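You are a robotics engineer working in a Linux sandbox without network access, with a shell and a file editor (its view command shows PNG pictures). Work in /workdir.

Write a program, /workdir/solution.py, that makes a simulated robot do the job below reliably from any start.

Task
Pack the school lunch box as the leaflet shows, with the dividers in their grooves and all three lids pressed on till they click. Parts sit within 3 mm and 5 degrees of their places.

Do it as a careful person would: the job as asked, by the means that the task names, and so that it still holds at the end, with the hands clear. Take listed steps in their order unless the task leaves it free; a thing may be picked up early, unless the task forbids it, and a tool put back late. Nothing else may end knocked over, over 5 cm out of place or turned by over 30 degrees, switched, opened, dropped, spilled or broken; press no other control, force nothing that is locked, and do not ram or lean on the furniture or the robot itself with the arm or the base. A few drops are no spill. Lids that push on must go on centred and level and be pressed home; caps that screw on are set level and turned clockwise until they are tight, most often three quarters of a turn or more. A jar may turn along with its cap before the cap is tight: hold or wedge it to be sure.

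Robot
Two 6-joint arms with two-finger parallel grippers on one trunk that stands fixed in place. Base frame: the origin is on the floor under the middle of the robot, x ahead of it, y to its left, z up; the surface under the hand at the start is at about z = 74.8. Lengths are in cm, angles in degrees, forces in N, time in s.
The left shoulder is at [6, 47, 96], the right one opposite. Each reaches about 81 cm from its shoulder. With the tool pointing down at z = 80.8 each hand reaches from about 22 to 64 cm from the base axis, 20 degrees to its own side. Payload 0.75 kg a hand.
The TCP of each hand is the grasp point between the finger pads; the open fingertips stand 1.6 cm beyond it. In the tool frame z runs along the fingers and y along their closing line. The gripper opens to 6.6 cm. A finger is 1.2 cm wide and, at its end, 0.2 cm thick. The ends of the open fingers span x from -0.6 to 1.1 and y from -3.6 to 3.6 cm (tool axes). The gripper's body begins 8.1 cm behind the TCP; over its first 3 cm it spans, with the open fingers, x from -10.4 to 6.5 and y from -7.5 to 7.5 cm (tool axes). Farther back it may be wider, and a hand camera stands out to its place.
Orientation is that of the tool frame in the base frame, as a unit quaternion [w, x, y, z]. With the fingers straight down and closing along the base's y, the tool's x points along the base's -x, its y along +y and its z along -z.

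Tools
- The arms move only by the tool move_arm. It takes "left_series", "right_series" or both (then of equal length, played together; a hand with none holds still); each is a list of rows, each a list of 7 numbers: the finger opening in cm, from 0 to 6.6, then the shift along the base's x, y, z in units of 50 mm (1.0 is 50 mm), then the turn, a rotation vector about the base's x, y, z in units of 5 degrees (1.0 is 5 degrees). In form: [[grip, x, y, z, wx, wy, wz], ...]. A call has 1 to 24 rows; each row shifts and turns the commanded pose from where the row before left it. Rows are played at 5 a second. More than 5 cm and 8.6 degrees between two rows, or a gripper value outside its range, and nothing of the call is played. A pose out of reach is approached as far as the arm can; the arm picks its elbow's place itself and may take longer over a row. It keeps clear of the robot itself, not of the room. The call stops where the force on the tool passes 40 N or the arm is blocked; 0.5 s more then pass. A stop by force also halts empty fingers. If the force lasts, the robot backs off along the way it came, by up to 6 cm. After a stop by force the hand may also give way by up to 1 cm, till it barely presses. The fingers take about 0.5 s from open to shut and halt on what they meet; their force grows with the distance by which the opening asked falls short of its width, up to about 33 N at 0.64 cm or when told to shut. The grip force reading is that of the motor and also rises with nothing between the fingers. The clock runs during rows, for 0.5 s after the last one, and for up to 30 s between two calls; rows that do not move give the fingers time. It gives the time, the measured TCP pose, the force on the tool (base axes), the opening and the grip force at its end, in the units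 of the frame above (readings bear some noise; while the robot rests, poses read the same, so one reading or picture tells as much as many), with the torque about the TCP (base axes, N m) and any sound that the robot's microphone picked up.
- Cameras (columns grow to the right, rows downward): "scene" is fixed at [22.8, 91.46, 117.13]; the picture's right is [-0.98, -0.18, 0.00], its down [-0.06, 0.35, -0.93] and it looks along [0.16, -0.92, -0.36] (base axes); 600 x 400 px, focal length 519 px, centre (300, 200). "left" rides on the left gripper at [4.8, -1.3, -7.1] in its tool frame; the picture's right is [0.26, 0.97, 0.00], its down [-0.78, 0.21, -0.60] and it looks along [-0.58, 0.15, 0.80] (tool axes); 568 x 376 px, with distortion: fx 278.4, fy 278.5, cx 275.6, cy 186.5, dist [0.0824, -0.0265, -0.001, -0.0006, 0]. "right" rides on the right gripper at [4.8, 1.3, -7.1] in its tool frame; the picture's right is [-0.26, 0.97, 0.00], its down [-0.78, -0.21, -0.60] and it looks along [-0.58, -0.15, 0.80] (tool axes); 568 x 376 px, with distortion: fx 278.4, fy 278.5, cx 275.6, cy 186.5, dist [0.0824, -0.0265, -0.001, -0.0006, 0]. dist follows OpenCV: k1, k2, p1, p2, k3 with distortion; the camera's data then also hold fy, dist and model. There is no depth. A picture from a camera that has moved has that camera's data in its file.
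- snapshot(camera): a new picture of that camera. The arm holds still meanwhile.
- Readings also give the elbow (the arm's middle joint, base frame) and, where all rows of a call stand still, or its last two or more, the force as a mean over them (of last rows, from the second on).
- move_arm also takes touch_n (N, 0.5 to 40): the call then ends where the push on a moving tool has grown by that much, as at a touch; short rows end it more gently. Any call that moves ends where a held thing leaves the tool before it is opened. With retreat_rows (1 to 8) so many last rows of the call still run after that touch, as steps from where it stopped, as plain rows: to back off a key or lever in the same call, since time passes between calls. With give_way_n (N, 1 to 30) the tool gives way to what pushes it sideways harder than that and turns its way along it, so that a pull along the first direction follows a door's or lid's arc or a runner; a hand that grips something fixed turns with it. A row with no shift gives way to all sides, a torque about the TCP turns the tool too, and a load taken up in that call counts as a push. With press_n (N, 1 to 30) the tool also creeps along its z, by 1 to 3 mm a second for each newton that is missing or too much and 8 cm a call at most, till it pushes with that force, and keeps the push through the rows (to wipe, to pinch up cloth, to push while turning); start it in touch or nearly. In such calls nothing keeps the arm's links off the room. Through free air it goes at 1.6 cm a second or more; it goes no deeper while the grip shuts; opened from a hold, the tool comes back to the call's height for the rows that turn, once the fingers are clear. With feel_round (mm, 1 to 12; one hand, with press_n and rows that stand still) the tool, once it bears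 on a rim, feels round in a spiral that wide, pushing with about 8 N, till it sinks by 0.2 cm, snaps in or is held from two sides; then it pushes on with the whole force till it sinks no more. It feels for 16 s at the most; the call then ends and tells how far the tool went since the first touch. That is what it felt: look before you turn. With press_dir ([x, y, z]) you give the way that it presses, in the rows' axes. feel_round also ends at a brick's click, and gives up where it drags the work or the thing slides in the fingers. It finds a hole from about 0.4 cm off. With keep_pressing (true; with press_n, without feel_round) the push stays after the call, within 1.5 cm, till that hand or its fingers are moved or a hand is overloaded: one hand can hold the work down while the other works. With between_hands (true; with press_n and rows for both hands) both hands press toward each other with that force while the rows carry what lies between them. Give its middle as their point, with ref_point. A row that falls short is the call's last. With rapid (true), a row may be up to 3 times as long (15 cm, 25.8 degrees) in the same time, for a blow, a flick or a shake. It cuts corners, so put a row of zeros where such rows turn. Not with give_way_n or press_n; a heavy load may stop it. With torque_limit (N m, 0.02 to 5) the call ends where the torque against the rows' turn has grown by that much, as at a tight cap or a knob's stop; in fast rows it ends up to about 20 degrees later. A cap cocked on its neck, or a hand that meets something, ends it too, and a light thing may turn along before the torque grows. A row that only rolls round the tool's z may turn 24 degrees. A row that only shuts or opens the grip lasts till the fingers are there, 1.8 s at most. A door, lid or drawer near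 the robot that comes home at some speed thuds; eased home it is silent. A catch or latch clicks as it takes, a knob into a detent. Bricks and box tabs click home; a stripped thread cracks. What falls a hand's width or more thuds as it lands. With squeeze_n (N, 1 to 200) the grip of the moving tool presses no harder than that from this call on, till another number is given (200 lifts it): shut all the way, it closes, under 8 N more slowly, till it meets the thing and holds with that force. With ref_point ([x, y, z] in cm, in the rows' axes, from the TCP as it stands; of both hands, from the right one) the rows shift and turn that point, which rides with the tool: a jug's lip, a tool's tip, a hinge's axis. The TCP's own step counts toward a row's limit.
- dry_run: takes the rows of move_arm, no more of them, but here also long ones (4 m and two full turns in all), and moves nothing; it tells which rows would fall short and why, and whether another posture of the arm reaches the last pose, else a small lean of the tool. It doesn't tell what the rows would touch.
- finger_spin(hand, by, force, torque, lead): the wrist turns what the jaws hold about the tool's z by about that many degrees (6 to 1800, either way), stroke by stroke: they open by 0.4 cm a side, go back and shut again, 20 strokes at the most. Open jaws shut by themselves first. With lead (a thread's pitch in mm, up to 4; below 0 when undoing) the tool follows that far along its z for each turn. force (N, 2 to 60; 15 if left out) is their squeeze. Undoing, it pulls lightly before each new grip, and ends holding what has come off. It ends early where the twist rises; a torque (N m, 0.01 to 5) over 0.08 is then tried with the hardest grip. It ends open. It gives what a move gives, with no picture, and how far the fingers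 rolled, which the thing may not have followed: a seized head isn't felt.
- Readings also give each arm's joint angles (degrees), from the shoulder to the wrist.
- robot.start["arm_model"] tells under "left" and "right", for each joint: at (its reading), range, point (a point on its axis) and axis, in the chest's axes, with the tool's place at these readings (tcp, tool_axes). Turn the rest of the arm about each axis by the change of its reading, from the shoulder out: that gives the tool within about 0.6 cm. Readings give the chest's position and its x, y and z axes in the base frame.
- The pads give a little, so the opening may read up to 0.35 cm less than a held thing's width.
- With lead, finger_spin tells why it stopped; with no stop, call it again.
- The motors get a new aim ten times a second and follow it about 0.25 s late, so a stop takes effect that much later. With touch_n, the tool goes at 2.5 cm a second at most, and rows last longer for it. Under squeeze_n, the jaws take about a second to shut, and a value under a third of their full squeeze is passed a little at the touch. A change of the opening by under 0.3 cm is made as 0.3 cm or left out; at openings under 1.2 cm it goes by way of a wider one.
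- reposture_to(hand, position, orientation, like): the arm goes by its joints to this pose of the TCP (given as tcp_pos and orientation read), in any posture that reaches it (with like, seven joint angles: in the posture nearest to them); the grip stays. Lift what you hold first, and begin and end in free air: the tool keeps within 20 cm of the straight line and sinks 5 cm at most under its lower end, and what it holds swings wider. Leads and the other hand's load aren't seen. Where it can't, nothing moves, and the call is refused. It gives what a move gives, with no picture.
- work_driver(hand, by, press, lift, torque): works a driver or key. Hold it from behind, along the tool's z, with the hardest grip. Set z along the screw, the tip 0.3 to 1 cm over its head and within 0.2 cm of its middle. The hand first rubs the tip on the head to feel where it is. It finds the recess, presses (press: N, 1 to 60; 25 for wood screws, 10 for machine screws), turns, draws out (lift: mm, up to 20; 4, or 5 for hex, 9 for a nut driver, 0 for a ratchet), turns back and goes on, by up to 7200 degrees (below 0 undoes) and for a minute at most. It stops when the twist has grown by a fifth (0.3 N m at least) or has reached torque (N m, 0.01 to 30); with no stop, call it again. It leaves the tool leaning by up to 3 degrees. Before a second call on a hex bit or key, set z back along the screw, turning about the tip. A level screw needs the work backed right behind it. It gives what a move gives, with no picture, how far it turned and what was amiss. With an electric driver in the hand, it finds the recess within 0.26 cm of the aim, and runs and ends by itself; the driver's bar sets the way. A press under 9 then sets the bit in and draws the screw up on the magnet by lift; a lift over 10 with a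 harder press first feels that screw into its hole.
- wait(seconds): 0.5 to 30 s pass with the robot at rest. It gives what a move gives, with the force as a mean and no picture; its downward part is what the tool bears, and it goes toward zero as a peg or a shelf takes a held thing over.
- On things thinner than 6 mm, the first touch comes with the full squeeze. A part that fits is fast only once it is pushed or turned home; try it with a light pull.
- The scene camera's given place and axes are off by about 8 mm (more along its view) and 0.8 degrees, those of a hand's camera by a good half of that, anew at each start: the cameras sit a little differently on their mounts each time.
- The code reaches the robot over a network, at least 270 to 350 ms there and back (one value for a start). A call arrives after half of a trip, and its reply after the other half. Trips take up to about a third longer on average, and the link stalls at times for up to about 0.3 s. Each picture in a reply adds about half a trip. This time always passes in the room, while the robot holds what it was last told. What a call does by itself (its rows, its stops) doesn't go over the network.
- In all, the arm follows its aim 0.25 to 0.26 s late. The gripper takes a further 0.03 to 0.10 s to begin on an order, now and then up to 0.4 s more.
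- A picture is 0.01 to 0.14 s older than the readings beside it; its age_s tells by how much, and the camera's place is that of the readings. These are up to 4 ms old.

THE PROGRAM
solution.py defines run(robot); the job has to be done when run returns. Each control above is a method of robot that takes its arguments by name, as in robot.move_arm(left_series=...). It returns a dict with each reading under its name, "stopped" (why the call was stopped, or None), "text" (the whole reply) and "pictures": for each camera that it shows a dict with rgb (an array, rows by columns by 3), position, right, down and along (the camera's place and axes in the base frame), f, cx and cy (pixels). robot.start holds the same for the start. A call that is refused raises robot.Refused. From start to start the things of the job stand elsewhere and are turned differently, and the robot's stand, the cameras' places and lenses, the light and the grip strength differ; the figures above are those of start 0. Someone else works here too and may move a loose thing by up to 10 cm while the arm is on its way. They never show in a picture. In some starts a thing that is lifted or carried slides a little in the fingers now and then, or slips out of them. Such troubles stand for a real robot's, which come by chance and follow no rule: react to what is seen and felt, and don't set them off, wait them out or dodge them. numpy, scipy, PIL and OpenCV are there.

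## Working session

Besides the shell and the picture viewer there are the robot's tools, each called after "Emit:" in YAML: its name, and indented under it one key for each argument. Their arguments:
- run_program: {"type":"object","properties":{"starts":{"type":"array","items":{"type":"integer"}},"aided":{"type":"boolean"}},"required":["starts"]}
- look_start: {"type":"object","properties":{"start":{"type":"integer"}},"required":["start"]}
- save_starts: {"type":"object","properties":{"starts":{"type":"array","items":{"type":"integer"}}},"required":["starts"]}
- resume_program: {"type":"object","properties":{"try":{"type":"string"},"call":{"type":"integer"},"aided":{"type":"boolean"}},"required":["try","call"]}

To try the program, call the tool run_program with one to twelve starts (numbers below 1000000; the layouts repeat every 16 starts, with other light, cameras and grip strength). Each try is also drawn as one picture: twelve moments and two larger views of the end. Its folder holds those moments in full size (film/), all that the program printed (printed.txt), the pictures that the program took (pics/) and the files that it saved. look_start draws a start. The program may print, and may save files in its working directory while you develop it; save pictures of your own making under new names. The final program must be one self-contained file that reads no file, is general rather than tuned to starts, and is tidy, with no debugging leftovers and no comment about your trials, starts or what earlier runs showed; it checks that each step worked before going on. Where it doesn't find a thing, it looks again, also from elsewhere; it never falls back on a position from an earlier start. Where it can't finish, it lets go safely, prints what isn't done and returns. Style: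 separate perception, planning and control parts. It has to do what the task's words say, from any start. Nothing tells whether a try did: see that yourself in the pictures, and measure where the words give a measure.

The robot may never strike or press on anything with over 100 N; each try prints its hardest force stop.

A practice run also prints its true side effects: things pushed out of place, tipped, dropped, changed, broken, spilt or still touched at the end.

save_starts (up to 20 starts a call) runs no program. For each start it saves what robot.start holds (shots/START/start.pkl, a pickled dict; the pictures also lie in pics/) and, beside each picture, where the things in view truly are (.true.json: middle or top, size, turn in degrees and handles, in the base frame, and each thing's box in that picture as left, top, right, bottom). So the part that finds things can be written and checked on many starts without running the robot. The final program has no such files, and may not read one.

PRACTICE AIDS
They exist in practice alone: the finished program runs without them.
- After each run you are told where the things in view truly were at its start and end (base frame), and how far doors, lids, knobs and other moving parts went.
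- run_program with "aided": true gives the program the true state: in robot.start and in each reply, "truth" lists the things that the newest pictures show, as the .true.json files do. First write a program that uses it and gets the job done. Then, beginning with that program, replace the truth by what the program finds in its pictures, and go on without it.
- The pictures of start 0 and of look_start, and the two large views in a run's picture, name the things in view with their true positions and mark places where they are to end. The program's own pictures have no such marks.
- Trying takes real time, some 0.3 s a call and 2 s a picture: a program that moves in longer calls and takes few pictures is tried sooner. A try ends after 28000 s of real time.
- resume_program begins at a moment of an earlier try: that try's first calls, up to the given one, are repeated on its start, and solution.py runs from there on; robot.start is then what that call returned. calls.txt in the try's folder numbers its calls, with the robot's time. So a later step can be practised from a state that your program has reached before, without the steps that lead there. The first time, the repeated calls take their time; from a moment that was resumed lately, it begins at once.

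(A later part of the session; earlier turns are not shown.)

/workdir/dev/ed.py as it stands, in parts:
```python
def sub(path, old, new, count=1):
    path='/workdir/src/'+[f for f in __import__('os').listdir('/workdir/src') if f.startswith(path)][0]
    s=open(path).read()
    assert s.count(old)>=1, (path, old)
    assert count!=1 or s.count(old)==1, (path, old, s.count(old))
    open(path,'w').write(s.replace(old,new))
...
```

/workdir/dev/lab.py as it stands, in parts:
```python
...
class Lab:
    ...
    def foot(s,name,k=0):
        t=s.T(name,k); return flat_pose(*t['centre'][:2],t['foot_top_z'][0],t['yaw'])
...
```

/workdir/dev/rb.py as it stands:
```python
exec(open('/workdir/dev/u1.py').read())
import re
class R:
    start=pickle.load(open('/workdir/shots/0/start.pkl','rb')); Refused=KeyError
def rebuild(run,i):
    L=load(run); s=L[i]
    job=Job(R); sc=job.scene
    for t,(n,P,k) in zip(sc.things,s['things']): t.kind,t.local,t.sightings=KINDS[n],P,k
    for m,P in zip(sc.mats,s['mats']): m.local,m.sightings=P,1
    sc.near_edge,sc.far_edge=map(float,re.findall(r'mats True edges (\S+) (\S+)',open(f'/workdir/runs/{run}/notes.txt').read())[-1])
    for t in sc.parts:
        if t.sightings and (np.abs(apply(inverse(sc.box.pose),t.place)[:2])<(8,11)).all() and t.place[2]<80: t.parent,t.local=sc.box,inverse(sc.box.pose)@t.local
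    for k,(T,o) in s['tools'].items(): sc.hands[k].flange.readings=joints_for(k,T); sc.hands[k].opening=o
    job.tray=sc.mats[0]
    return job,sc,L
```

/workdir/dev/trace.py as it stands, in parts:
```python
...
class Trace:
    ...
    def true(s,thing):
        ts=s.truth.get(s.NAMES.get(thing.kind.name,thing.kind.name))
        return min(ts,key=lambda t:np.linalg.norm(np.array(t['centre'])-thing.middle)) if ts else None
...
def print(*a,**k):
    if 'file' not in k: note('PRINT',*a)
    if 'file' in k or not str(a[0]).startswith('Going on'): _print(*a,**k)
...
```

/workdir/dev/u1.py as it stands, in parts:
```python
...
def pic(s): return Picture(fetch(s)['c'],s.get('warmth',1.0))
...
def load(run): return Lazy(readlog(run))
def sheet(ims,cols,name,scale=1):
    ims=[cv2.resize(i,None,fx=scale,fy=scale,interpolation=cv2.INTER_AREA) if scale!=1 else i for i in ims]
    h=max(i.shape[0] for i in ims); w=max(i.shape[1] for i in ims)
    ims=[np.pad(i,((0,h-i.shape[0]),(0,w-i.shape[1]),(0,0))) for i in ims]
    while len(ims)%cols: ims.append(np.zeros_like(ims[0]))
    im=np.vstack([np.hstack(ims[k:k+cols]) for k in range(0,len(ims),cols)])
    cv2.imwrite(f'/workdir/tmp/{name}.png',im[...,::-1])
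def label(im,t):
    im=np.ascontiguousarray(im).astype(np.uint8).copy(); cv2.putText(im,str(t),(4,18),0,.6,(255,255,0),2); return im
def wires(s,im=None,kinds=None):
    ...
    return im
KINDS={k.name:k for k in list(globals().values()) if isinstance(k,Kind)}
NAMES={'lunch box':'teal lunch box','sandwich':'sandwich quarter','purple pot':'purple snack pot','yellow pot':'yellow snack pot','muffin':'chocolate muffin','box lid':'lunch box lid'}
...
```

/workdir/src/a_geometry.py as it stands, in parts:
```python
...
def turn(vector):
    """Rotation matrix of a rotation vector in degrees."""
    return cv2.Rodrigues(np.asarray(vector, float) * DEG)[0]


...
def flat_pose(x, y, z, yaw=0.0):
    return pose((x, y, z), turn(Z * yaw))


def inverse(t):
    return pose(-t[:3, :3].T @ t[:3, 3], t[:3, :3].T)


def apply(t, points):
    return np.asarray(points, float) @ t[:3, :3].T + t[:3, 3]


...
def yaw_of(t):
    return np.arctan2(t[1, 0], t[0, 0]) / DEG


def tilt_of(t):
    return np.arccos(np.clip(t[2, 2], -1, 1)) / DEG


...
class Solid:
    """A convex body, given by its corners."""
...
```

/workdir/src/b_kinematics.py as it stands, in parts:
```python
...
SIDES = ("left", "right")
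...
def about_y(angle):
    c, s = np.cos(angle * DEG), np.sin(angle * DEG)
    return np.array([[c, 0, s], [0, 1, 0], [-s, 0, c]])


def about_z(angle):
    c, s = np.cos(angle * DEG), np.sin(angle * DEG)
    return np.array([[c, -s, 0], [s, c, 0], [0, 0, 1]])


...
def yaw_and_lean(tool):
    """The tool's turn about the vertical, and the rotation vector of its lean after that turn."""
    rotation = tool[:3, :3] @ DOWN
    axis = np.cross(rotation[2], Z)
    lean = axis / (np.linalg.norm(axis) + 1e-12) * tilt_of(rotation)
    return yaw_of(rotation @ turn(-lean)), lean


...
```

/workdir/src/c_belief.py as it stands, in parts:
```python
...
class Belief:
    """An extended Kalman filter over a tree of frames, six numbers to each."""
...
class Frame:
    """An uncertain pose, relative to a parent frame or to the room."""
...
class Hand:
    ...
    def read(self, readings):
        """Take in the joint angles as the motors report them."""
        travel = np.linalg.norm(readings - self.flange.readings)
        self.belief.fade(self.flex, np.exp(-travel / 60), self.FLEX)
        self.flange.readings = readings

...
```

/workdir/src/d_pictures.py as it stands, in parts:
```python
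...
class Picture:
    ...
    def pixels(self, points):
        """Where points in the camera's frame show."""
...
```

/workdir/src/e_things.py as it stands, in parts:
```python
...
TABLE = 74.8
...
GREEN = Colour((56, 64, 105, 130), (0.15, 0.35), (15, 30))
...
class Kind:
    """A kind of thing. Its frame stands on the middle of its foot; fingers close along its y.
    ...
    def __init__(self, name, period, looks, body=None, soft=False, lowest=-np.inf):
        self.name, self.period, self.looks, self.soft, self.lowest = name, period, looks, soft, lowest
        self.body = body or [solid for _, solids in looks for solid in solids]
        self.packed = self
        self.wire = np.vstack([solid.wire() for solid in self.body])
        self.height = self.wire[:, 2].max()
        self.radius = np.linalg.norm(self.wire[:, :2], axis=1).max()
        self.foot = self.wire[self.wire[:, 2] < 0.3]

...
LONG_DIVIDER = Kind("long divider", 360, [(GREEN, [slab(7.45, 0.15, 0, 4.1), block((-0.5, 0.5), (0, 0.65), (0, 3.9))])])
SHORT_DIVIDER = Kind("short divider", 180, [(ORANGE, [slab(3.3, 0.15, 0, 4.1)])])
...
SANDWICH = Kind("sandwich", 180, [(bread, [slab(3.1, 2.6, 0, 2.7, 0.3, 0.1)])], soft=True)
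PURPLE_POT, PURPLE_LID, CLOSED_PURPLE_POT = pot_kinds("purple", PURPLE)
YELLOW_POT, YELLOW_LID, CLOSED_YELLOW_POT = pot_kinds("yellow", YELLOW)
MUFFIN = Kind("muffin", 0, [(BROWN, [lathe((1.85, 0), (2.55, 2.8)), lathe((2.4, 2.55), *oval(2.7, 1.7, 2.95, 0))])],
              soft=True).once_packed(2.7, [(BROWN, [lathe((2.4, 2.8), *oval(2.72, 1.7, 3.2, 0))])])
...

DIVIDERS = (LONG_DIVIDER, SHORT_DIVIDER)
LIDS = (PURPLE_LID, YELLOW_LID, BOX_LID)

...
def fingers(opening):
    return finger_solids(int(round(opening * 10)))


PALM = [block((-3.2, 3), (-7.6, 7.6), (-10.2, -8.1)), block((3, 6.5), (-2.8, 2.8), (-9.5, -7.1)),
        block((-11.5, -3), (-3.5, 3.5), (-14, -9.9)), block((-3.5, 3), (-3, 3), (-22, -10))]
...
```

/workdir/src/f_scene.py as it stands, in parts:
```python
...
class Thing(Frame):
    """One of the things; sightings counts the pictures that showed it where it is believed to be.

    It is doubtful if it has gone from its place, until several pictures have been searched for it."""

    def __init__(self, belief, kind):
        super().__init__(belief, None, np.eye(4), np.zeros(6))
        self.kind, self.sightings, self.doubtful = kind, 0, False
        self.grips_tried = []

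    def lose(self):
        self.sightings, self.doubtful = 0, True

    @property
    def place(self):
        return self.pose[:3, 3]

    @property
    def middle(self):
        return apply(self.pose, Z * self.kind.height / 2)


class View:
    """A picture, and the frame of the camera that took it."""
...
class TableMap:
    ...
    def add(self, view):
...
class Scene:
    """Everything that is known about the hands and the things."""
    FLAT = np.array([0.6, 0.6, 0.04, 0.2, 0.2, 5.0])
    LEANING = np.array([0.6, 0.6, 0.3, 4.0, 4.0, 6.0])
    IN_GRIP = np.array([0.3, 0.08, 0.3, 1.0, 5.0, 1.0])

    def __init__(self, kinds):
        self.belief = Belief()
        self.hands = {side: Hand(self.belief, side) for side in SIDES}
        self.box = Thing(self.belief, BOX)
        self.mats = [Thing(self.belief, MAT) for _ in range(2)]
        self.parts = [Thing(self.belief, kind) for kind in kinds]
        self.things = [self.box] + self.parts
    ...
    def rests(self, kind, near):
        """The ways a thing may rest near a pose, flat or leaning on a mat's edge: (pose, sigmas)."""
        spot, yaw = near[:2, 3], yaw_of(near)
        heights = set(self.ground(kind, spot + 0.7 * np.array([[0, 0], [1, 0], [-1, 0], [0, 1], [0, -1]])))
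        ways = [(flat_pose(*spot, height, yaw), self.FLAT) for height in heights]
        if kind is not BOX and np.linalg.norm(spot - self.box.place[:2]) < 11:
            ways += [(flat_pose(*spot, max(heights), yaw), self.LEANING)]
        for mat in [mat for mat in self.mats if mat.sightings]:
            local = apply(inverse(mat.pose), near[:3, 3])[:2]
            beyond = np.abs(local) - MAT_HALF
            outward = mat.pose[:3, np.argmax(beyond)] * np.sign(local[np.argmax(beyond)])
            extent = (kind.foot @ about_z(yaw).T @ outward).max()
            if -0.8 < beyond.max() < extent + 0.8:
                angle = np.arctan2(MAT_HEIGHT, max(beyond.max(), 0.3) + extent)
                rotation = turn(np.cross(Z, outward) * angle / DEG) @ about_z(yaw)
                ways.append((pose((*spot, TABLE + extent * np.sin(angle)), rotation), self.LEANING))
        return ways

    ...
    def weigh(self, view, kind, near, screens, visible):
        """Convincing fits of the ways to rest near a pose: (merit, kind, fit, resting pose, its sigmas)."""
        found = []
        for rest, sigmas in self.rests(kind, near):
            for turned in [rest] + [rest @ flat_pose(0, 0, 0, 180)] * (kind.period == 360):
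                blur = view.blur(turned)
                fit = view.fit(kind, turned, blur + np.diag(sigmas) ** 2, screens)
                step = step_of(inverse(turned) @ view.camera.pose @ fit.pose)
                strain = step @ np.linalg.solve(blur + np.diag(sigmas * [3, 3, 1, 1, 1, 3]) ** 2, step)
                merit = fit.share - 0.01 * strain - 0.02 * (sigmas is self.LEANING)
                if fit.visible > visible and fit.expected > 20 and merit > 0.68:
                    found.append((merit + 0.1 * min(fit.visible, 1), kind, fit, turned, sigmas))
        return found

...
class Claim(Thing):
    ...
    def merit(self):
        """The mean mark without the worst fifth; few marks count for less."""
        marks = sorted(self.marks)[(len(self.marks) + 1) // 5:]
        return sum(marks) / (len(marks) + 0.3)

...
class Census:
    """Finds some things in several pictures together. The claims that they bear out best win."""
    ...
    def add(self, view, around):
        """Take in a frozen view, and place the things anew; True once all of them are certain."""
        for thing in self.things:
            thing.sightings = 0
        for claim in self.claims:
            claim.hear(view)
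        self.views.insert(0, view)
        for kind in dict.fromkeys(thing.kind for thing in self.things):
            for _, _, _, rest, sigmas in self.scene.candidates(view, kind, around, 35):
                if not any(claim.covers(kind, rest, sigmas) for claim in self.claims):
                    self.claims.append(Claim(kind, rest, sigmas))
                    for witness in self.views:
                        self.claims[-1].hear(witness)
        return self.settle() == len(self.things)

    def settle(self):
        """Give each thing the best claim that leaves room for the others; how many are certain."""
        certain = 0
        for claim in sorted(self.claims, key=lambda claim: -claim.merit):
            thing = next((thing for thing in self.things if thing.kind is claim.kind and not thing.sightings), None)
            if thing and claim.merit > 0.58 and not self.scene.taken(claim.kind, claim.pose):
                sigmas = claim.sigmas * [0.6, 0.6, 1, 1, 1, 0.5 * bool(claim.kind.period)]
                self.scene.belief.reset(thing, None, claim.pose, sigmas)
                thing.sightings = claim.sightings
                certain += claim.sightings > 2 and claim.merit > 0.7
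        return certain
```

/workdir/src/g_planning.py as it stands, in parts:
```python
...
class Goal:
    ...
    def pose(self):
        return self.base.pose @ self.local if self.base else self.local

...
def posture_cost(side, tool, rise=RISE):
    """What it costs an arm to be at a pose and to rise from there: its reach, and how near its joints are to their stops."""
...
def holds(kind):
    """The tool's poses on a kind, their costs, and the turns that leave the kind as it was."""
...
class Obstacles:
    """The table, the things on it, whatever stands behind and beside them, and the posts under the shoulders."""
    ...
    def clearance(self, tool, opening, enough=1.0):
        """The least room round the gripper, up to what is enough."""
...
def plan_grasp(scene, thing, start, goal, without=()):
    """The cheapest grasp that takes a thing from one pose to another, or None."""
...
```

```bash
cd /workdir; cat src/a_geometry.py | sed -n '1,168p'; cat src/b_kinematics.py
```

```text
"""Pack the school lunch box as its leaflet shows.

Lengths are in cm, angles in degrees, forces in N. A pose is a 4 x 4 matrix.
The file has five parts: geometry, the arms' kinematics, perception, planning
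and control; the job itself comes last.
"""
import copy
import functools
import itertools
import re

import cv2
import numpy as np
from scipy.spatial import ConvexHull

# =============================================================================
# Geometry
# =============================================================================
DEG = np.pi / 180
X, Y, Z = np.eye(3)


def turn(vector):
    """Rotation matrix of a rotation vector in degrees."""
    return cv2.Rodrigues(np.asarray(vector, float) * DEG)[0]


def turn_vector(rotation):
    """Rotation vector, in degrees, of a rotation matrix."""
    r = rotation
    v = np.array([r[2, 1] - r[1, 2], r[0, 2] - r[2, 0], r[1, 0] - r[0, 1]]) / 2
    sine, cosine = np.linalg.norm(v), (np.trace(r) - 1) / 2
    if sine < 1e-7 and cosine < 0:
        return cv2.Rodrigues(np.ascontiguousarray(r))[0].ravel() / DEG
    return v / DEG * (np.arctan2(sine, cosine) / sine if sine > 1e-12 else 1.0)


def pose(position=(0, 0, 0), rotation=None):
    result = np.eye(4)
    result[:3, 3] = position
    if rotation is not None:
        result[:3, :3] = rotation
    return result


def flat_pose(x, y, z, yaw=0.0):
    return pose((x, y, z), turn(Z * yaw))


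def inverse(t):
    return pose(-t[:3, :3].T @ t[:3, 3], t[:3, :3].T)


def apply(t, points):
    return np.asarray(points, float) @ t[:3, :3].T + t[:3, 3]


def nudge(step):
    """The pose of a six-vector: a shift and a rotation vector."""
    return pose(step[:3], turn(step[3:]))


def step_of(t):
    """The inverse of nudge."""
    return np.r_[t[:3, 3], turn_vector(t[:3, :3])]


def shifted(t, shift):
    return pose(t[:3, 3] + shift, t[:3, :3])


def between(a, b, share):
    """The pose that share of the way from a to b."""
    rotation = turn(share * turn_vector(b[:3, :3] @ a[:3, :3].T)) @ a[:3, :3]
    return pose(a[:3, 3] + share * (b[:3, 3] - a[:3, 3]), rotation)


def gap(a, b):
    """Distance and angle between two poses."""
    step = step_of(inverse(a) @ b)
    return np.linalg.norm(step[:3]), np.linalg.norm(step[3:])


def yaw_of(t):
    return np.arctan2(t[1, 0], t[0, 0]) / DEG


def tilt_of(t):
    return np.arccos(np.clip(t[2, 2], -1, 1)) / DEG


def wrap(angle, period=360.0):
    return (angle + period / 2) % period - period / 2


def quaternion_matrix(q):
    w, x, y, z = np.asarray(q, float) / np.linalg.norm(q)
    return np.array([
        [1 - 2 * (y * y + z * z), 2 * (x * y - w * z), 2 * (x * z + w * y)],
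        [2 * (x * y + w * z), 1 - 2 * (x * x + z * z), 2 * (y * z - w * x)],
        [2 * (x * z - w * y), 2 * (y * z + w * x), 1 - 2 * (x * x + y * y)]])


class Solid:
    """A convex body, given by its corners."""

    def __init__(self, *corner_sets):
        hull = ConvexHull(np.vstack(corner_sets))
        self.corners = hull.points[hull.vertices]
        self.planes = np.unique(np.round(hull.equations, 3), axis=0)
        self.middle = (self.corners.min(0) + self.corners.max(0)) / 2
        self.radius = np.linalg.norm(self.corners - self.middle, axis=1).max()
        self.ridges = {(min(a, b), max(a, b)) for face in hull.simplices for a, b in zip(face, np.roll(face, 1))}
        self.points = hull.points

    def wire(self, spacing=0.4):
        """Close points along the edges."""
        ends = [self.points[[a, b]] for a, b in self.ridges]
        points = np.vstack([np.linspace(a, b, int(np.linalg.norm(b - a) / spacing) + 2) for a, b in ends])
        return points[np.unique(np.round(points / spacing * 1.5), axis=0, return_index=True)[1]]

    def distance(self, points):
        """How far outside points lie at least; below zero, how deep inside."""
        return (points @ self.planes[:, :3].T + self.planes[:, 3]).max(-1)

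    def entry(self, origin, directions):
        """Where rays enter, in lengths of their direction; inf for a miss."""
        result = np.full(directions.shape[:-1], np.inf)
        toward = self.middle - origin
        near = (directions @ toward) ** 2 > (toward @ toward - self.radius ** 2) * (directions ** 2).sum(-1)
        if near.any():
            speed = directions[near] @ self.planes[:, :3].T
            room = -(self.planes[:, :3] @ origin + self.planes[:, 3])
            at = room / np.where(np.abs(speed) < 1e-9, 1e-9, speed)
            enter = np.where(speed < -1e-9, at, 0.0).max(-1)
            leave = np.where(speed >= -1e-9, at, np.inf).min(-1)
            result[near] = np.where(np.maximum(enter, 0) < leave, enter, np.inf)
        return result


def ring(radius, z, count=40):
    angle = np.arange(count) * 2 * np.pi / count
    return np.c_[radius * np.cos(angle), radius * np.sin(angle), np.full(count, z)]


def oblong(half_x, half_y, z, radius=0.0):
    """A level rectangle about the z axis, with rounded corners."""
    points = []
    for quarter, (sx, sy) in enumerate([(1, 1), (-1, 1), (-1, -1), (1, -1)]):
        angle = (quarter * 90 + np.linspace(0, 90, 4 if radius else 1)) * DEG
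        points += [(sx * (half_x - radius) + radius * np.cos(a),
                    sy * (half_y - radius) + radius * np.sin(a), z) for a in angle]
    return np.array(points)


def block(xs, ys, zs):
    return Solid(list(itertools.product(xs, ys, zs)))


def lathe(*profile):
    """A convex solid of revolution from (radius, z) pairs."""
    return Solid(*[ring(radius, z) for radius, z in profile])


def slab(half_x, half_y, bottom, top, radius=0.0, bevel=0.0):
    """A level plate with rounded corners and bevelled edges."""
    layers = [(bevel, bottom), (0, bottom + bevel), (0, top - bevel), (bevel, top)]
    return Solid(*[oblong(half_x - inset, half_y - inset, z, max(radius - inset, 0)) for inset, z in layers])


# =============================================================================
# Kinematics
# =============================================================================
SIDES = ("left", "right")
SHOULDERS = {"left": np.array([6.0, 47.0, 96.0]), "right": np.array([6.0, -47.0, 96.0])}
UPPER_ARM, UPPER_ARM_BEND, FOREARM, HAND = 30.594, 11.31, 30.0, 19.99
JOINT_RANGES = np.array([[-175, 175], [-104, 70], [2, 157], [-175, 175], [-105, 126], [-175, 175]])
DOWN = np.diag([-1.0, 1.0, -1.0])
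OPEN = 6.6


def about_y(angle):
    c, s = np.cos(angle * DEG), np.sin(angle * DEG)
    return np.array([[c, 0, s], [0, 1, 0], [-s, 0, c]])


def about_z(angle):
    c, s = np.cos(angle * DEG), np.sin(angle * DEG)
    return np.array([[c, -s, 0], [s, c, 0], [0, 0, 1]])


def leaning(yaw, lean):
    """The tool pointing down, leaning forward about its level closing line."""
    return about_z(yaw) @ about_y(-lean) @ DOWN


def chain(side, joints):
    """The tool's pose, and each joint's point and axis."""
    waist = about_z(joints[0])
    forearm = waist @ about_y(joints[1] + joints[2])
    rolled = forearm @ about_z(joints[3])
    hand = rolled @ about_y(joints[4]) @ about_z(joints[5])
    shoulder = SHOULDERS[side]
    elbow = shoulder + (waist @ about_y(joints[1] + UPPER_ARM_BEND))[:, 2] * UPPER_ARM
    wrist = elbow + forearm[:, 2] * FOREARM
    points = np.array([shoulder, shoulder, elbow, wrist, wrist, wrist])
    axes = np.array([Z, waist[:, 1], waist[:, 1], forearm[:, 2], rolled[:, 1], hand[:, 2]])
    return pose(wrist + hand[:, 2] * HAND, hand), points, axes


def tool_at(side, joints):
    return chain(side, joints)[0]


def wrist_of(tool):
    return tool[:3, 3] - tool[:3, 2] * HAND


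def stretch(side, tool):
    """The distance from shoulder to wrist."""
    return np.linalg.norm(wrist_of(tool) - SHOULDERS[side])


def toward_shoulder(side, point):
    """The level direction from a point to a shoulder."""
    way = (SHOULDERS[side] - point) * [1, 1, 0]
    return way / np.linalg.norm(way)


def joints_for(side, tool):
    """The joint angles, elbow up, that put the tool at a pose."""
    x, y, z = wrist_of(tool) - SHOULDERS[side]
    cosine = (x * x + y * y + z * z - UPPER_ARM ** 2 - FOREARM ** 2) / (2 * UPPER_ARM * FOREARM)
    bend = np.arccos(np.clip(cosine, -1, 1))
    waist = np.arctan2(y, x) / DEG
    upper = (np.arctan2(np.hypot(x, y), z)
             - np.arctan2(FOREARM * np.sin(bend), UPPER_ARM + FOREARM * np.cos(bend))) / DEG
    rest = (about_z(waist) @ about_y(upper + bend / DEG)).T @ tool[:3, :3]
    return np.array([waist, upper - UPPER_ARM_BEND, bend / DEG + UPPER_ARM_BEND,
                     np.arctan2(rest[1, 2], rest[0, 2]) / DEG,
                     np.arccos(np.clip(rest[2, 2], -1, 1)) / DEG,
                     np.arctan2(rest[2, 1], -rest[2, 0]) / DEG])


def lever_arms(side, joints, point):
    """How far a point that rides with the tool moves for a degree of each joint."""
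    _, points, axes = chain(side, joints)
    return np.cross(axes, point - points).T * DEG


def within_range(joints, margin):
    """Whether joint angles keep off their stops, and the wrist off its dead centre."""
    margins = margin * np.array([1, 0.3, 1, 1, 1, 1])
    inside = (joints > JOINT_RANGES[:, 0] + margins) & (joints < JOINT_RANGES[:, 1] - margins)
    return inside.all() and joints[4] > margin


def yaw_and_lean(tool):
    """The tool's turn about the vertical, and the rotation vector of its lean after that turn."""
    rotation = tool[:3, :3] @ DOWN
    axis = np.cross(rotation[2], Z)
    lean = axis / (np.linalg.norm(axis) + 1e-12) * tilt_of(rotation)
    return yaw_of(rotation @ turn(-lean)), lean


def line(start, goal):
    """Close poses on the straight way from one pose to another."""
    distance, angle = gap(start, goal)
    return [between(start, goal, share) for share in np.linspace(0, 1, int(max(distance, angle / 3)) + 2)]


def sweep(side, start, goal, bulge):
    """Close poses along which the hand turns the way its joints allow, and the wrist bulges so far off a straight line."""
    (yaw, lean), (last_yaw, last_lean) = yaw_and_lean(start), yaw_and_lean(goal)
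    reach = max(stretch(side, start), stretch(side, goal), 57) + 1
    for swing in sorted(wrap(last_yaw - yaw) + np.array([-360, 0, 360]), key=abs):
        count = int(max(gap(start, goal)[0] / 1.5, abs(swing) / 4, np.linalg.norm(last_lean - lean) / 3, 2 * bulge)) + 2
        path = []
        for share in np.linspace(0, 1, count):
            rotation = about_z(yaw + share * swing) @ turn(lean + share * (last_lean - lean)) @ DOWN
            wrist = (1 - share) * wrist_of(start) + share * wrist_of(goal)
            position = wrist + HAND * rotation[:, 2] - bulge * np.sin(np.pi * share) * toward_shoulder(side, wrist)
            position[2] = (1 - share) * start[2, 3] + share * goal[2, 3]
            path.append(pose(position, rotation))
        joints = np.array([joints_for(side, tool) for tool in path])
        if (np.abs(np.diff(joints, axis=0)).max() < 60 and all(within_range(q, 5.0) for q in joints[1:-1])
                and all(stretch(side, tool) < reach for tool in path)):
            return path
    return None
```

```bash
cd /workdir; cat > tmp/v.py <<'E'
exec(open('/workdir/dev/rb.py').read())
job,sc,L=rebuild('022_start156',191)
for t in sc.things: print(t.kind.name,t.sightings,t.place,round(yaw_of(t.pose)),round(tilt_of(t.pose)),t.parent is not None)
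print([ (m.place,yaw_of(m.pose)) for m in sc.mats],sc.near_edge,sc.far_edge)
t=[t for t in sc.parts if t.kind is SANDWICH and not t.parent][0]
tools,costs,turns=holds(SANDWICH); ob=Obstacles(sc,[t])
for side in SIDES:
  for k in range(2):
    for i,T in enumerate(tools):
        if costs[i]<4.1 and abs(T[2,1])<.01:
            P=t.pose@turns[k]@T; c=posture_cost(side,P)
            if c<np.inf: print(side,k,yaw_and_lean(T)[1][1].round(),round(c,1),round(ob.clearance(P,6.6),2))
print(plan_grasp(sc,t,t.pose,t.pose))
sheet([wires(L[i]) for i in (188,189,190,191)],2,'a')
E
python3 tmp/v.py
```

```text
lunch box 137 [48.02 13.87 74.86] 0 0 False
long divider 19 [48.   10.27 75.19] 180 0 True
long divider 18 [48.04 17.47 75.19] 0 0 True
short divider 22 [48.06 20.99 75.19] 90 0 True
short divider 36 [47.98  6.74 75.19] 90 0 True
freezer block 61 [48.   13.93 75.19] 0 0 True
sandwich 2 [45.11 -0.26 74.8 ] 12 0 False
sandwich 34 [51.49 13.89 76.82] -2 0 True
purple pot 0 [58.44  8.28 82.87] -45 0 False
yellow pot 38 [62.03 22.   74.88] -15 0 False
purple pot lid 16 [ 68.48 -30.54  75.97] 1 0 False
yellow pot lid 18 [ 59.97 -30.63  75.99] 1 0 False
muffin 20 [ 43.79 -21.08  76.  ] 1 0 False
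satsuma 27 [ 52.47 -16.57  76.13] 1 0 False
box lid 38 [61.73 39.42 75.95] 91 0 False
[(array([56.5, 39. , 74.8]), np.float64(0.0)), (array([ 57. , -21. ,  74.8]), np.float64(0.0))] 38.0 74.5
left 0 -25.0 4.5 -0.52
left 0 -30.0 3.9 -0.58
left 0 -35.0 3.4 -0.64
left 0 -40.0 3.0 -0.71
left 0 -45.0 2.7 -0.83
left 1 25.0 4.3 -0.62
right 0 -15.0 3.8 -0.46
right 0 -20.0 2.6 -0.53
right 0 -25.0 1.7 -0.52
right 0 -30.0 1.0 -0.58
right 0 -35.0 0.6 -0.64
right 0 -40.0 0.4 -0.71
right 0 -45.0 0.4 -0.83
right 1 25.0 1.7 -0.62
right 1 20.0 2.6 -0.56
right 1 15.0 3.7 -0.5
right 1 10.0 5.1 -0.43
None
```

```bash
cd /workdir; cat dev/ed.py; cat dev/an.py | head -30; cat dev/y8.py; sed -n 1,151p src/c_belief.py | grep -n "def \|class " ; sed -n '/^class Fit/,$p' src/d_pictures.py
```

```text
def sub(path, old, new, count=1):
    path='/workdir/src/'+[f for f in __import__('os').listdir('/workdir/src') if f.startswith(path)][0]
    s=open(path).read()
    assert s.count(old)>=1, (path, old)
    assert count!=1 or s.count(old)==1, (path, old, s.count(old))
    open(path,'w').write(s.replace(old,new))
def cut(path, start, end, new=''):
    path='/workdir/src/'+[f for f in __import__('os').listdir('/workdir/src') if f.startswith(path)][0]
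    s=open(path).read(); assert s.count(start)==1,(start,s.count(start)); a=s.index(start); b=s.index(end,a+1) if end else len(s)
    open(path,'w').write(s[:a]+new+s[b:])
import sys,os,pickle; sys.path.insert(0,'/workdir/dev')
for f in sorted(os.listdir('/workdir/src')):
    if f.endswith('.py'): exec(compile(open(f'/workdir/src/{f}').read(),f,'exec'))
from mont import mont, snaps
np.set_printoptions(precision=2,suppress=True,linewidth=180)
def rect(s,o,u,v,w,h,res=40,frame=np.eye(4)):
    p=Picture(s['c']); U,V=np.meshgrid((np.arange(w*res)+.5)/res-w/2,(np.arange(h*res)+.5)/res-h/2)
    P=np.asarray(o)+U[...,None]*np.asarray(u)+V[...,None]*np.asarray(v)
    m=p.pixels(apply(inverse(s['cam'])@frame,P)).astype(np.float32)
    return cv2.remap(s['c']['rgb'],m[...,0],m[...,1],cv2.INTER_CUBIC)
def gam(im,g=.55): return (255*(im/255.)**g).astype(np.uint8)
def overlay(p,parts,size=380,reach=3):
    px=np.vstack([q[2] for q in parts]) if parts else np.array([[100,100],[400,300.]])
    lo,hi=px.min(0)-10,px.max(0)+10; k=size/(hi-lo).max(); M=np.array([[k,0,-k*lo[0]],[0,k,-k*lo[1]]])
    im=cv2.warpAffine(gam(p.rgb,.75),M,(size,size),flags=cv2.INTER_CUBIC)
    for c,P,x,n in parts:
        e=find_edges(p,c,x,n,reach)
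        for a,b in zip(x,e):
            cv2.circle(im,tuple(np.round((a-lo)*k*8).astype(int).tolist()),10,(0,255,0) if abs(b)<1.5 else (255,0,0),-1,cv2.LINE_AA,3)
    return im
exec(open('/workdir/dev/rb.py').read())
# replay of tracking a held thing over some pictures
run=sys.argv[1]; idx=list(map(int,sys.argv[2:])); job,sc,L=rebuild(run,idx[0]); s=L[idx[0]]
side=[k for k,(T,o) in s['tools'].items() if o<6][0]; hand=sc.hands[side]
t=min(sc.parts,key=lambda t:np.linalg.norm(t.place-s['tools'][side][0][:3,3])); hand.held=t
sc.belief.covariance*=.002
sc.belief.reset(t,hand.tool,inverse(s['tools'][side][0])@t.pose,[.1,.05,.1,.5,1,.5])
for i in idx:
    s=L[i]; p=pic(s)
    for k,(T,o) in s['tools'].items(): sc.hands[k].flange.readings=joints_for(k,T); sc.hands[k].opening=o
    cam=Frame(sc.belief,None,s['cam'],np.array([.08,.08,.08,.2,.2,.2])); v=View(sc,p,cam)
    v.grippers=[(inverse(T)@s['cam'],fingers(o)+PALM*(k!=s['side'])) for k,(T,o) in s['tools'].items()]
    r=sc.track(v,t); P=inverse(sc.box.pose)@t.pose
    tr=min(s['truth'][NAMES.get(t.kind.name,t.kind.name)],key=lambda x:np.linalg.norm(np.array(x['centre'])-t.middle)); b=s['truth']['teal lunch box'][0]
    print(i,s['side'],t.kind.name,r,apply(P,Z*t.kind.height/2).round(2),round(tilt_of(P),1),'true',apply(inverse(flat_pose(*b['centre'][:2],74.8,b['yaw']+90)),tr['centre']).round(1),tr['tilt'])
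6:def carry_step(source, target):
16:class Belief:
19:    def __init__(self):
23:    def add(self, frame, sigmas):
30:    def doubt(self, frame, sigmas):
34:    def reset(self, frame, parent, local, sigmas):
40:    def fade(self, frame, keep, sigmas):
47:    def attach(self, frame, parent):
55:    def relative(self, frame, viewer):
60:    def spread(self, frame, viewer=None):
64:    def surprise(self, rows, misfit, noise):
67:    def update(self, rows, misfit, noise):
77:class Frame:
80:    def __init__(self, belief, parent, local, sigmas):
85:    def pose(self):
88:    def sensitivity(self, at):
94:    def correct(self, step):
98:class Flange:
101:    def __init__(self, belief, side):
107:    def pose(self):
110:    def sensitivity(self, at):
117:    def correct(self, step):
121:def camera_mount(side):
130:class Hand:
134:    def __init__(self, belief, side):
142:    def read(self, readings):
148:    def readings_for(self, tool):
class Fit:
    """The pose, in the camera's frame, at which outlines best lie on the edges of their colours.

    outlines(pose) lists a colour, points, pixels and normals for each part in view.
    Where glare has washed the colour out or gloom has swallowed it, no edge is expected."""

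    def __init__(self, picture, outlines, guess, spread):
        self.pose, self.expected, self.matched = guess, 0, 0
        self.information, self.pull = np.zeros((6, 6)), np.zeros(6)
        parts = outlines(guess)
        if sum(len(part[1]) for part in parts) < 8:
            return
        slopes = np.vstack([edge_slopes(picture, guess, points, normals) for _, points, _, normals in parts])
        widest = 2.5 * np.sqrt(np.percentile(((slopes @ spread) * slopes).sum(1), 80))
        prior = np.linalg.inv(spread)
        for reach in [r for r in (36, 26, 18, 12, 8) if r < 1.4 * widest] + [6, 4, 3, 3]:
            self.refine(picture, parts, reach, prior, step_of(inverse(guess) @ self.pose))
            parts = outlines(self.pose)

    def refine(self, picture, parts, reach, prior, so_far):
        self.expected, self.matched = sum(len(part[1]) for part in parts), 0
        if self.expected < 8:
            return
        edges = np.concatenate([find_edges(picture, colour, pixels, normals, reach)
                                for colour, _, pixels, normals in parts])
        slopes = np.vstack([edge_slopes(picture, self.pose, points, normals) for _, points, _, normals in parts])
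        pixels, normals = [np.vstack([part[index] for part in parts]) for index in (2, 3)]
        blind = sample(picture.glare, pixels - 3 * normals) + sample(picture.gloom, pixels) > 0.5
        self.expected -= int((blind & np.isnan(edges)).sum())
        slopes, edges = slopes[np.isfinite(edges)], edges[np.isfinite(edges)]
        step, scale = np.zeros(6), max(reach / 4, 0.75)
        for tolerance in np.array([3, 3, 1, 1, 1, 1]) * scale:
            weights = 0.3 / scale ** 2 / (1 + ((edges - slopes @ step) / tolerance) ** 2) ** 2
            self.information = slopes.T @ (slopes * weights[:, None])
            step = np.linalg.solve(self.information + prior, slopes.T @ (weights * edges) - prior @ so_far)
        misses = edges - slopes @ step
        self.pose, self.pull = self.pose @ nudge(step), slopes.T @ (weights * misses)
        self.matched = int((np.abs(misses) < 1.5).sum())

    @property
    def share(self):
        return self.matched / max(self.expected, 1)

    def measurement(self, guess):
        """Rows and values of unit noise that measure the step from a guess to the true pose."""
        values, vectors = np.linalg.eigh(self.information)
        roots, vectors = np.sqrt(values[values > 1e-4]), vectors[:, values > 1e-4]
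        rows = (vectors * roots).T
        return rows, rows @ step_of(inverse(guess) @ self.pose) + vectors.T @ self.pull / roots
```

```bash
cd /workdir; sed -n '/^class Belief/,/^class Flange/p' src/c_belief.py | head -110; python3 - <<'E'
import json,glob
for f in sorted(glob.glob('shots/0/pics/*scene*.true.json'))[:1]:
    d=json.load(open(f))
    for t in (d if isinstance(d,list) else d['things']): print(t['name'],t.get('size'))
E
```

```text
class Belief:
    """An extended Kalman filter over a tree of frames, six numbers to each."""

    def __init__(self):
        self.frames = []
        self.covariance = np.zeros((0, 0))

    def add(self, frame, sigmas):
        size = len(self.covariance)
        self.frames.append(frame)
        self.covariance = np.pad(self.covariance, (0, 6))
        self.covariance[size:, size:] = np.diag(np.square(sigmas))
        return slice(size, size + 6)

    def doubt(self, frame, sigmas):
        """The frame may have moved by about that much along and about its own axes."""
        self.covariance[frame.slot, frame.slot] += np.diag(np.square(sigmas))

    def reset(self, frame, parent, local, sigmas):
        """Forget all about a frame and begin anew."""
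        self.covariance[frame.slot] = self.covariance[:, frame.slot] = 0
        frame.parent, frame.local = parent, local
        self.doubt(frame, sigmas)

    def fade(self, frame, keep, sigmas):
        """Let a frame's local pose decay toward none at all."""
        frame.local = nudge(keep * step_of(frame.local))
        self.covariance[frame.slot] *= keep
        self.covariance[:, frame.slot] *= keep
        self.doubt(frame, np.sqrt(1 - keep ** 2) * np.asarray(sigmas))

    def attach(self, frame, parent):
        """From now on the frame rides with that parent; None is the room."""
        at = frame.pose
        rows = frame.sensitivity(at) - (parent.sensitivity(at) if parent else 0)
        self.covariance[frame.slot] = rows @ self.covariance
        self.covariance[:, frame.slot] = self.covariance @ rows.T
        frame.parent, frame.local = parent, inverse(parent.pose) @ at if parent else at

    def relative(self, frame, viewer):
        """How the state's errors move a frame as seen from another, or in the room."""
        at = frame.pose
        return frame.sensitivity(at) - (viewer.sensitivity(at) if viewer else 0)

    def spread(self, frame, viewer=None):
        rows = self.relative(frame, viewer)
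        return rows @ self.covariance @ rows.T

    def surprise(self, rows, misfit, noise):
        return misfit @ np.linalg.solve(rows @ self.covariance @ rows.T + noise, misfit)

    def update(self, rows, misfit, noise):
        shared = self.covariance @ rows.T
        gain = np.linalg.solve(rows @ shared + noise, shared.T).T
        step = gain @ misfit
        covariance = self.covariance - gain @ shared.T
        self.covariance = (covariance + covariance.T) / 2 + np.diag((0.03 * step) ** 2)
        for frame in self.frames:
            frame.correct(step[frame.slot])


class Frame:
    """An uncertain pose, relative to a parent frame or to the room."""

    def __init__(self, belief, parent, local, sigmas):
        self.belief, self.parent, self.local = belief, parent, local
        self.slot = belief.add(self, sigmas)

    @property
    def pose(self):
        return self.parent.pose @ self.local if self.parent else self.local

    def sensitivity(self, at):
        """How the state's errors move a pose that rides with this frame."""
        rows = self.parent.sensitivity(at) if self.parent else np.zeros((6, len(self.belief.covariance)))
        rows[:, self.slot] += carry_step(self.pose, at)
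        return rows

    def correct(self, step):
        self.local = self.local @ nudge(step)


class Flange:
teal lunch box [22.4, 16.4, 4.6]
long divider [0.8, 14.9, 4.1]
short divider [0.3, 6.6, 4.1]
long divider [0.8, 14.9, 4.1]
short divider [0.3, 6.6, 4.1]
freezer block [5.4, 13.6, 1.6]
sandwich quarter [5.2, 6.2, 2.8]
sandwich quarter [5.2, 6.2, 2.8]
purple snack pot [5.5, 5.5, 5.0]
yellow snack pot [5.5, 5.5, 5.0]
satsuma [5.4, 5.4, 4.1]
chocolate muffin [5.4, 5.4, 4.7]
purple pot lid [5.7, 5.7, 1.2]
yellow pot lid [5.7, 5.7, 1.2]
lunch box lid [22.3, 16.3, 5.0]
grey snack board [27.0, 29.0, 1.2]
```

```bash
cd /workdir; cat > tmp/e.py <<'E'
import sys; sys.path.insert(0,'/workdir/dev')
from ed import *
sub('e_','''        self.packed = self
''','''        self.packed = self.upright = self
        self.toppled, self.frame = [], np.eye(4)
''')
sub('e_','''        return self


@functools''','''        return self

    def turned(self, rotation, period, looks=None):
        """The same kind after a rotation, on its new foot. It keeps note of the upright kind and of that one's frame."""
        looks = looks or self.looks
        points = np.vstack([solid.corners for _, solids in looks for solid in solids]) @ rotation.T
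        frame = pose(-np.r_[(points.min(0) + points.max(0))[:2] / 2, points[:, 2].min()], rotation)
        kind = Kind(self.name, period, [(colour, [Solid(apply(frame, solid.corners)) for solid in solids])
                                        for colour, solids in looks])
        kind.upright, kind.frame = self, frame
        return kind

    def may_topple(self, *how):
        self.toppled.append(self.turned(*how))
        return self.toppled[-1]


@functools''')
sub('e_','''DIVIDERS = (LONG_DIVIDER, SHORT_DIVIDER)
''','''LYING_LONG_DIVIDER = LONG_DIVIDER.may_topple(turn(X * -90), 180, [(GREEN, LONG_DIVIDER.body[:1])])
LYING_SHORT_DIVIDER = SHORT_DIVIDER.may_topple(turn(X * -90), 180)
LYING_CUPS = [kind.may_topple(about_y(tilt), 360) for kind, tilt in [(PURPLE_POT, 83), (YELLOW_POT, 83), (MUFFIN, 74)]]
CROSSWISE_SANDWICH = SANDWICH.turned(about_z(90), 180)

DIVIDERS = (LONG_DIVIDER, SHORT_DIVIDER)
LYING_DIVIDERS = (LYING_LONG_DIVIDER, LYING_SHORT_DIVIDER)
''')
sub('f_','''    It is doubtful if it has gone from its place, until several pictures have been searched for it."""
''','''    It is doubtful if it has gone from its place, until several pictures have been searched for it.
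    From then on it may have toppled, and its former pose is kept."""
''')
sub('f_','''        self.grips_tried = []

    def lose(self):
        self.sightings, self.doubtful = 0, True
''','''        self.former, self.grips_tried = None, []

    def lose(self):
        self.sightings, self.doubtful = 0, True
        if self.kind is self.kind.upright:
            self.former = self.pose

    def kinds(self):
        """The ways in which it may turn up."""
        return [self.kind.upright] + self.kind.upright.toppled * (self.former is not None)
''')
sub('f_','''    IN_GRIP = ''','''    PROPPED = np.array([0.7, 0.7, 1.0, 16.0, 5.0, 6.0])
    IN_GRIP = ''')
sub('f_','''        for mat in [mat for mat in self.mats if mat.sightings]:
            local =''','''        if kind in LYING_DIVIDERS:
            return ways + [(flat_pose(*spot, max(heights) + 1.2, yaw), self.PROPPED)]
        for mat in [mat for mat in self.mats if mat.sightings]:
            local =''')
sub('f_','''"""The ways a thing may rest near a pose, flat or leaning on a mat's edge: (pose, sigmas)."""''',
'''"""The ways a thing may rest near a pose, flat, propped up or leaning on a mat's edge: (pose, sigmas)."""''')
sub('f_','''0.02 * (sigmas is self.LEANING)''','''0.02 * (sigmas is not self.FLAT)''')
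sub('f_','''        for kind in dict.fromkeys(thing.kind for thing in self.things):
''','''        for kind in dict.fromkeys(kind for thing in self.things for kind in thing.kinds()):
''')
sub('f_','''if thing.kind is claim.kind and not thing.sightings), None)''','''if claim.kind in thing.kinds() and not thing.sightings), None)''')
sub('f_','''                thing.sightings = claim.sightings
''','''                thing.kind, thing.sightings = claim.kind, claim.sightings
''')
sub('f_','''        """The mean mark without the worst fifth; few marks count for less."""
        marks = sorted(self.marks)[(len(self.marks) + 1) // 5:]
        return sum(marks) / (len(marks) + 0.3)''','''        """The mean mark without the worst fifth; few marks count for less, and so does having toppled."""
        marks = sorted(self.marks)[(len(self.marks) + 1) // 5:]
        return sum(marks) / (len(marks) + 0.3) - 0.03 * (self.kind is not self.kind.upright)''')
E
python3 tmp/e.py
cat > dev/z1.py <<'E'
exec(open('/workdir/dev/rb.py').read())
# replay of a census for one lost thing: run, first picture, count, kind name
import time
KINDS={k.name:k for k in list(globals().values()) if isinstance(k,Kind) and k.upright is k}
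run,i0,n,name=sys.argv[1],int(sys.argv[2]),int(sys.argv[3]),sys.argv[4]
job,sc,L=rebuild(run,i0)
t=[t for t in sc.parts if t.kind.name==name and not t.sightings][0]; t.lose()
print('former',t.former[:3,3],'truth',L[i0+n-1]['truth'][NAMES.get(name,name)])
c=Census(sc,[t]); ims=[]
for i in range(i0,i0+n):
    s=L[i]; p=pic(s)
    cam=Frame(Belief(),None,s['cam'],np.array([.15,.15,.15,.3,.3,.3])); v=View(sc,p,cam)
    v.grippers=[(inverse(T)@s['cam'],fingers(o)+PALM*(k!=s['side'])) for k,(T,o) in s['tools'].items()]
    target=s['cam'][:3,3]+s['cam'][:3,2]*(s['cam'][2,3]-TABLE)/-s['cam'][2,2]
    t0=time.time(); done=c.add(v,target)
    print(i,done,f'{time.time()-t0:.1f}s',[(k.kind is not k.kind.upright,k.sigmas[3],round(k.merit,2),k.sightings,k.middle.round(1).tolist(),round(yaw_of(k.pose)),round(tilt_of(k.pose))) for k in sorted(c.claims,key=lambda k:-k.merit)[:3]])
    if done: break
for j in range(i0,i+1)[-6:]:
    s=L[j]; im=s['c']['rgb'].copy()
    if t.sightings:
        a=apply(inverse(s['cam'])@t.pose,t.kind.wire); a=a[a[:,2]>1]
        for x in pic(s).pixels(a[::2]):
            if abs(x).max()<2000: cv2.circle(im,tuple(np.round(x).astype(int).tolist()),0,(255,0,0),-1)
    ims.append(label(im,j))
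sheet(ims,2,'a')
E
sed -i 's/^KINDS={k.name:k for k in list(globals().values()) if isinstance(k,Kind)}/KINDS={k.name:k for k in list(globals().values()) if isinstance(k,Kind) and k.upright is k}/' dev/u1.py
python3 dev/z1.py 022_start154 31 14 'long divider' 2>&1 | sed 's/np.float64//g' | cut -c1-260; grep -n "slipped" -A3 runs/019_start75/notes.txt | head; python3 dev/z1.py 019_start75 52 14 'long divider' 2>&1 | sed 's/np.float64//g'| cut -c1-260;  python3 dev/z1.py 022_start156 111 14 'purple pot' 2>&1 | sed 's/np.float64//g'| cut -c1-260
```

```text
former [43.87 29.06 82.95] truth [{'name': 'long divider', 'centre': [39.6, 28.8, 78.1], 'size': [0.8, 14.9, 4.1], 'yaw': 0.0, 'tilt': 4, 'foot_top_z': [76.0, 80.1]}, {'name': 'long divider', 'centre': [42.0, 28.4, 78.1], 'size': [0.8, 14.9, 4.1], 'yaw': 0.0, 
31 False 1.3s [(False, (0.2), (0.75), 1, [39.2, 29.3, 78.1], -90, 0), (True, (16.0), (0.72), 1, [42.0, 29.0, 77.7], 90, 11), (True, (16.0), (0.71), 1, [41.9, 28.9, 77.7], 91, 11)]
32 False 1.4s [(True, (16.0), (0.82), 2, [42.0, 28.9, 77.8], 90, 15), (True, (16.0), (0.82), 2, [42.0, 28.8, 77.8], 91, 15), (True, (16.0), (0.78), 2, [42.0, 29.2, 77.8], 90, 16)]
33 True 1.3s [(False, (0.2), (0.86), 2, [39.2, 29.3, 78.1], -90, 0), (True, (16.0), (0.83), 3, [42.0, 29.1, 77.9], 90, 16), (True, (16.0), (0.82), 2, [42.0, 28.9, 77.8], 90, 15)]
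55:  94   387 !! slot_in Trouble('the long divider slipped out of the fingers')
56:  94   387 PRINT Going on after a mishap: the long divider slipped out of the fingers.
57-  94   387 look_for [long divider] [39.12 34.47 83.65]
58- 125   541 found 80 [('long divider', 0)]
59- 125   541 look_for [long divider]
former [39.12 34.47 83.65] truth [{'name': 'long divider', 'centre': [34.8, 33.1, 75.8], 'size': [0.8, 14.9, 4.1], 'yaw': -180.0, 'tilt': 108, 'foot_top_z': [74.8, 76.8]}, {'name': 'long divider', 'centre': [42.0, 1.9, 77.2], 'size': [0.8, 14.9, 4.1], 'yaw': 9
52 False 1.1s [(True, (16.0), (0.69), 1, [34.9, 33.4, 75.8], 91, 16), (True, (0.2), (0.62), 1, [34.9, 33.5, 75.0], 91, 0)]
53 False 1.5s [(True, (16.0), (0.79), 2, [34.9, 33.5, 75.8], 91, 14), (False, (0.2), (0.77), 1, [42.0, 2.3, 77.2], 1, 0), (True, (0.2), (0.72), 2, [34.9, 33.5, 75.0], 91, 0)]
54 True 1.3s [(True, (16.0), (0.82), 3, [34.9, 33.5, 75.7], 91, 13), (False, (0.2), (0.77), 1, [42.0, 2.3, 77.2], 1, 0), (True, (0.2), (0.75), 3, [34.9, 33.5, 75.0], 91, 0)]
former [58.43  8.19 82.88] truth [{'name': 'purple snack pot', 'centre': [62.2, 3.8, 77.4], 'size': [5.5, 5.5, 5.0], 'yaw': -90.0, 'tilt': 83, 'foot_top_z': [73.9, 80.8]}]
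111 False 0.7s [(True, (0.2), (0.72), 1, [63.1, 4.1, 77.6], -1, 0), (True, (0.2), (0.57), 1, [63.3, 4.1, 77.6], -179, 0)]
112 False 0.6s [(True, (0.2), (0.83), 2, [63.0, 4.2, 77.6], -1, 0), (True, (0.2), (0.78), 2, [63.2, 4.2, 77.6], -1, 0), (True, (0.2), (0.62), 2, [63.3, 4.2, 77.6], -179, 0)]
113 False 0.5s [(True, (0.2), (0.83), 2, [63.0, 4.2, 77.6], -1, 0), (True, (0.2), (0.78), 2, [63.2, 4.2, 77.6], -1, 0), (True, (0.2), (0.62), 2, [63.3, 4.2, 77.6], -179, 0)]
114 True 0.7s [(True, (0.2), (0.86), 3, [63.0, 4.2, 77.6], -1, 0), (True, (0.2), (0.83), 3, [63.1, 4.2, 77.6], -1, 0), (True, (0.2), (0.65), 3, [63.2, 4.2, 77.6], -179, 0)]
```

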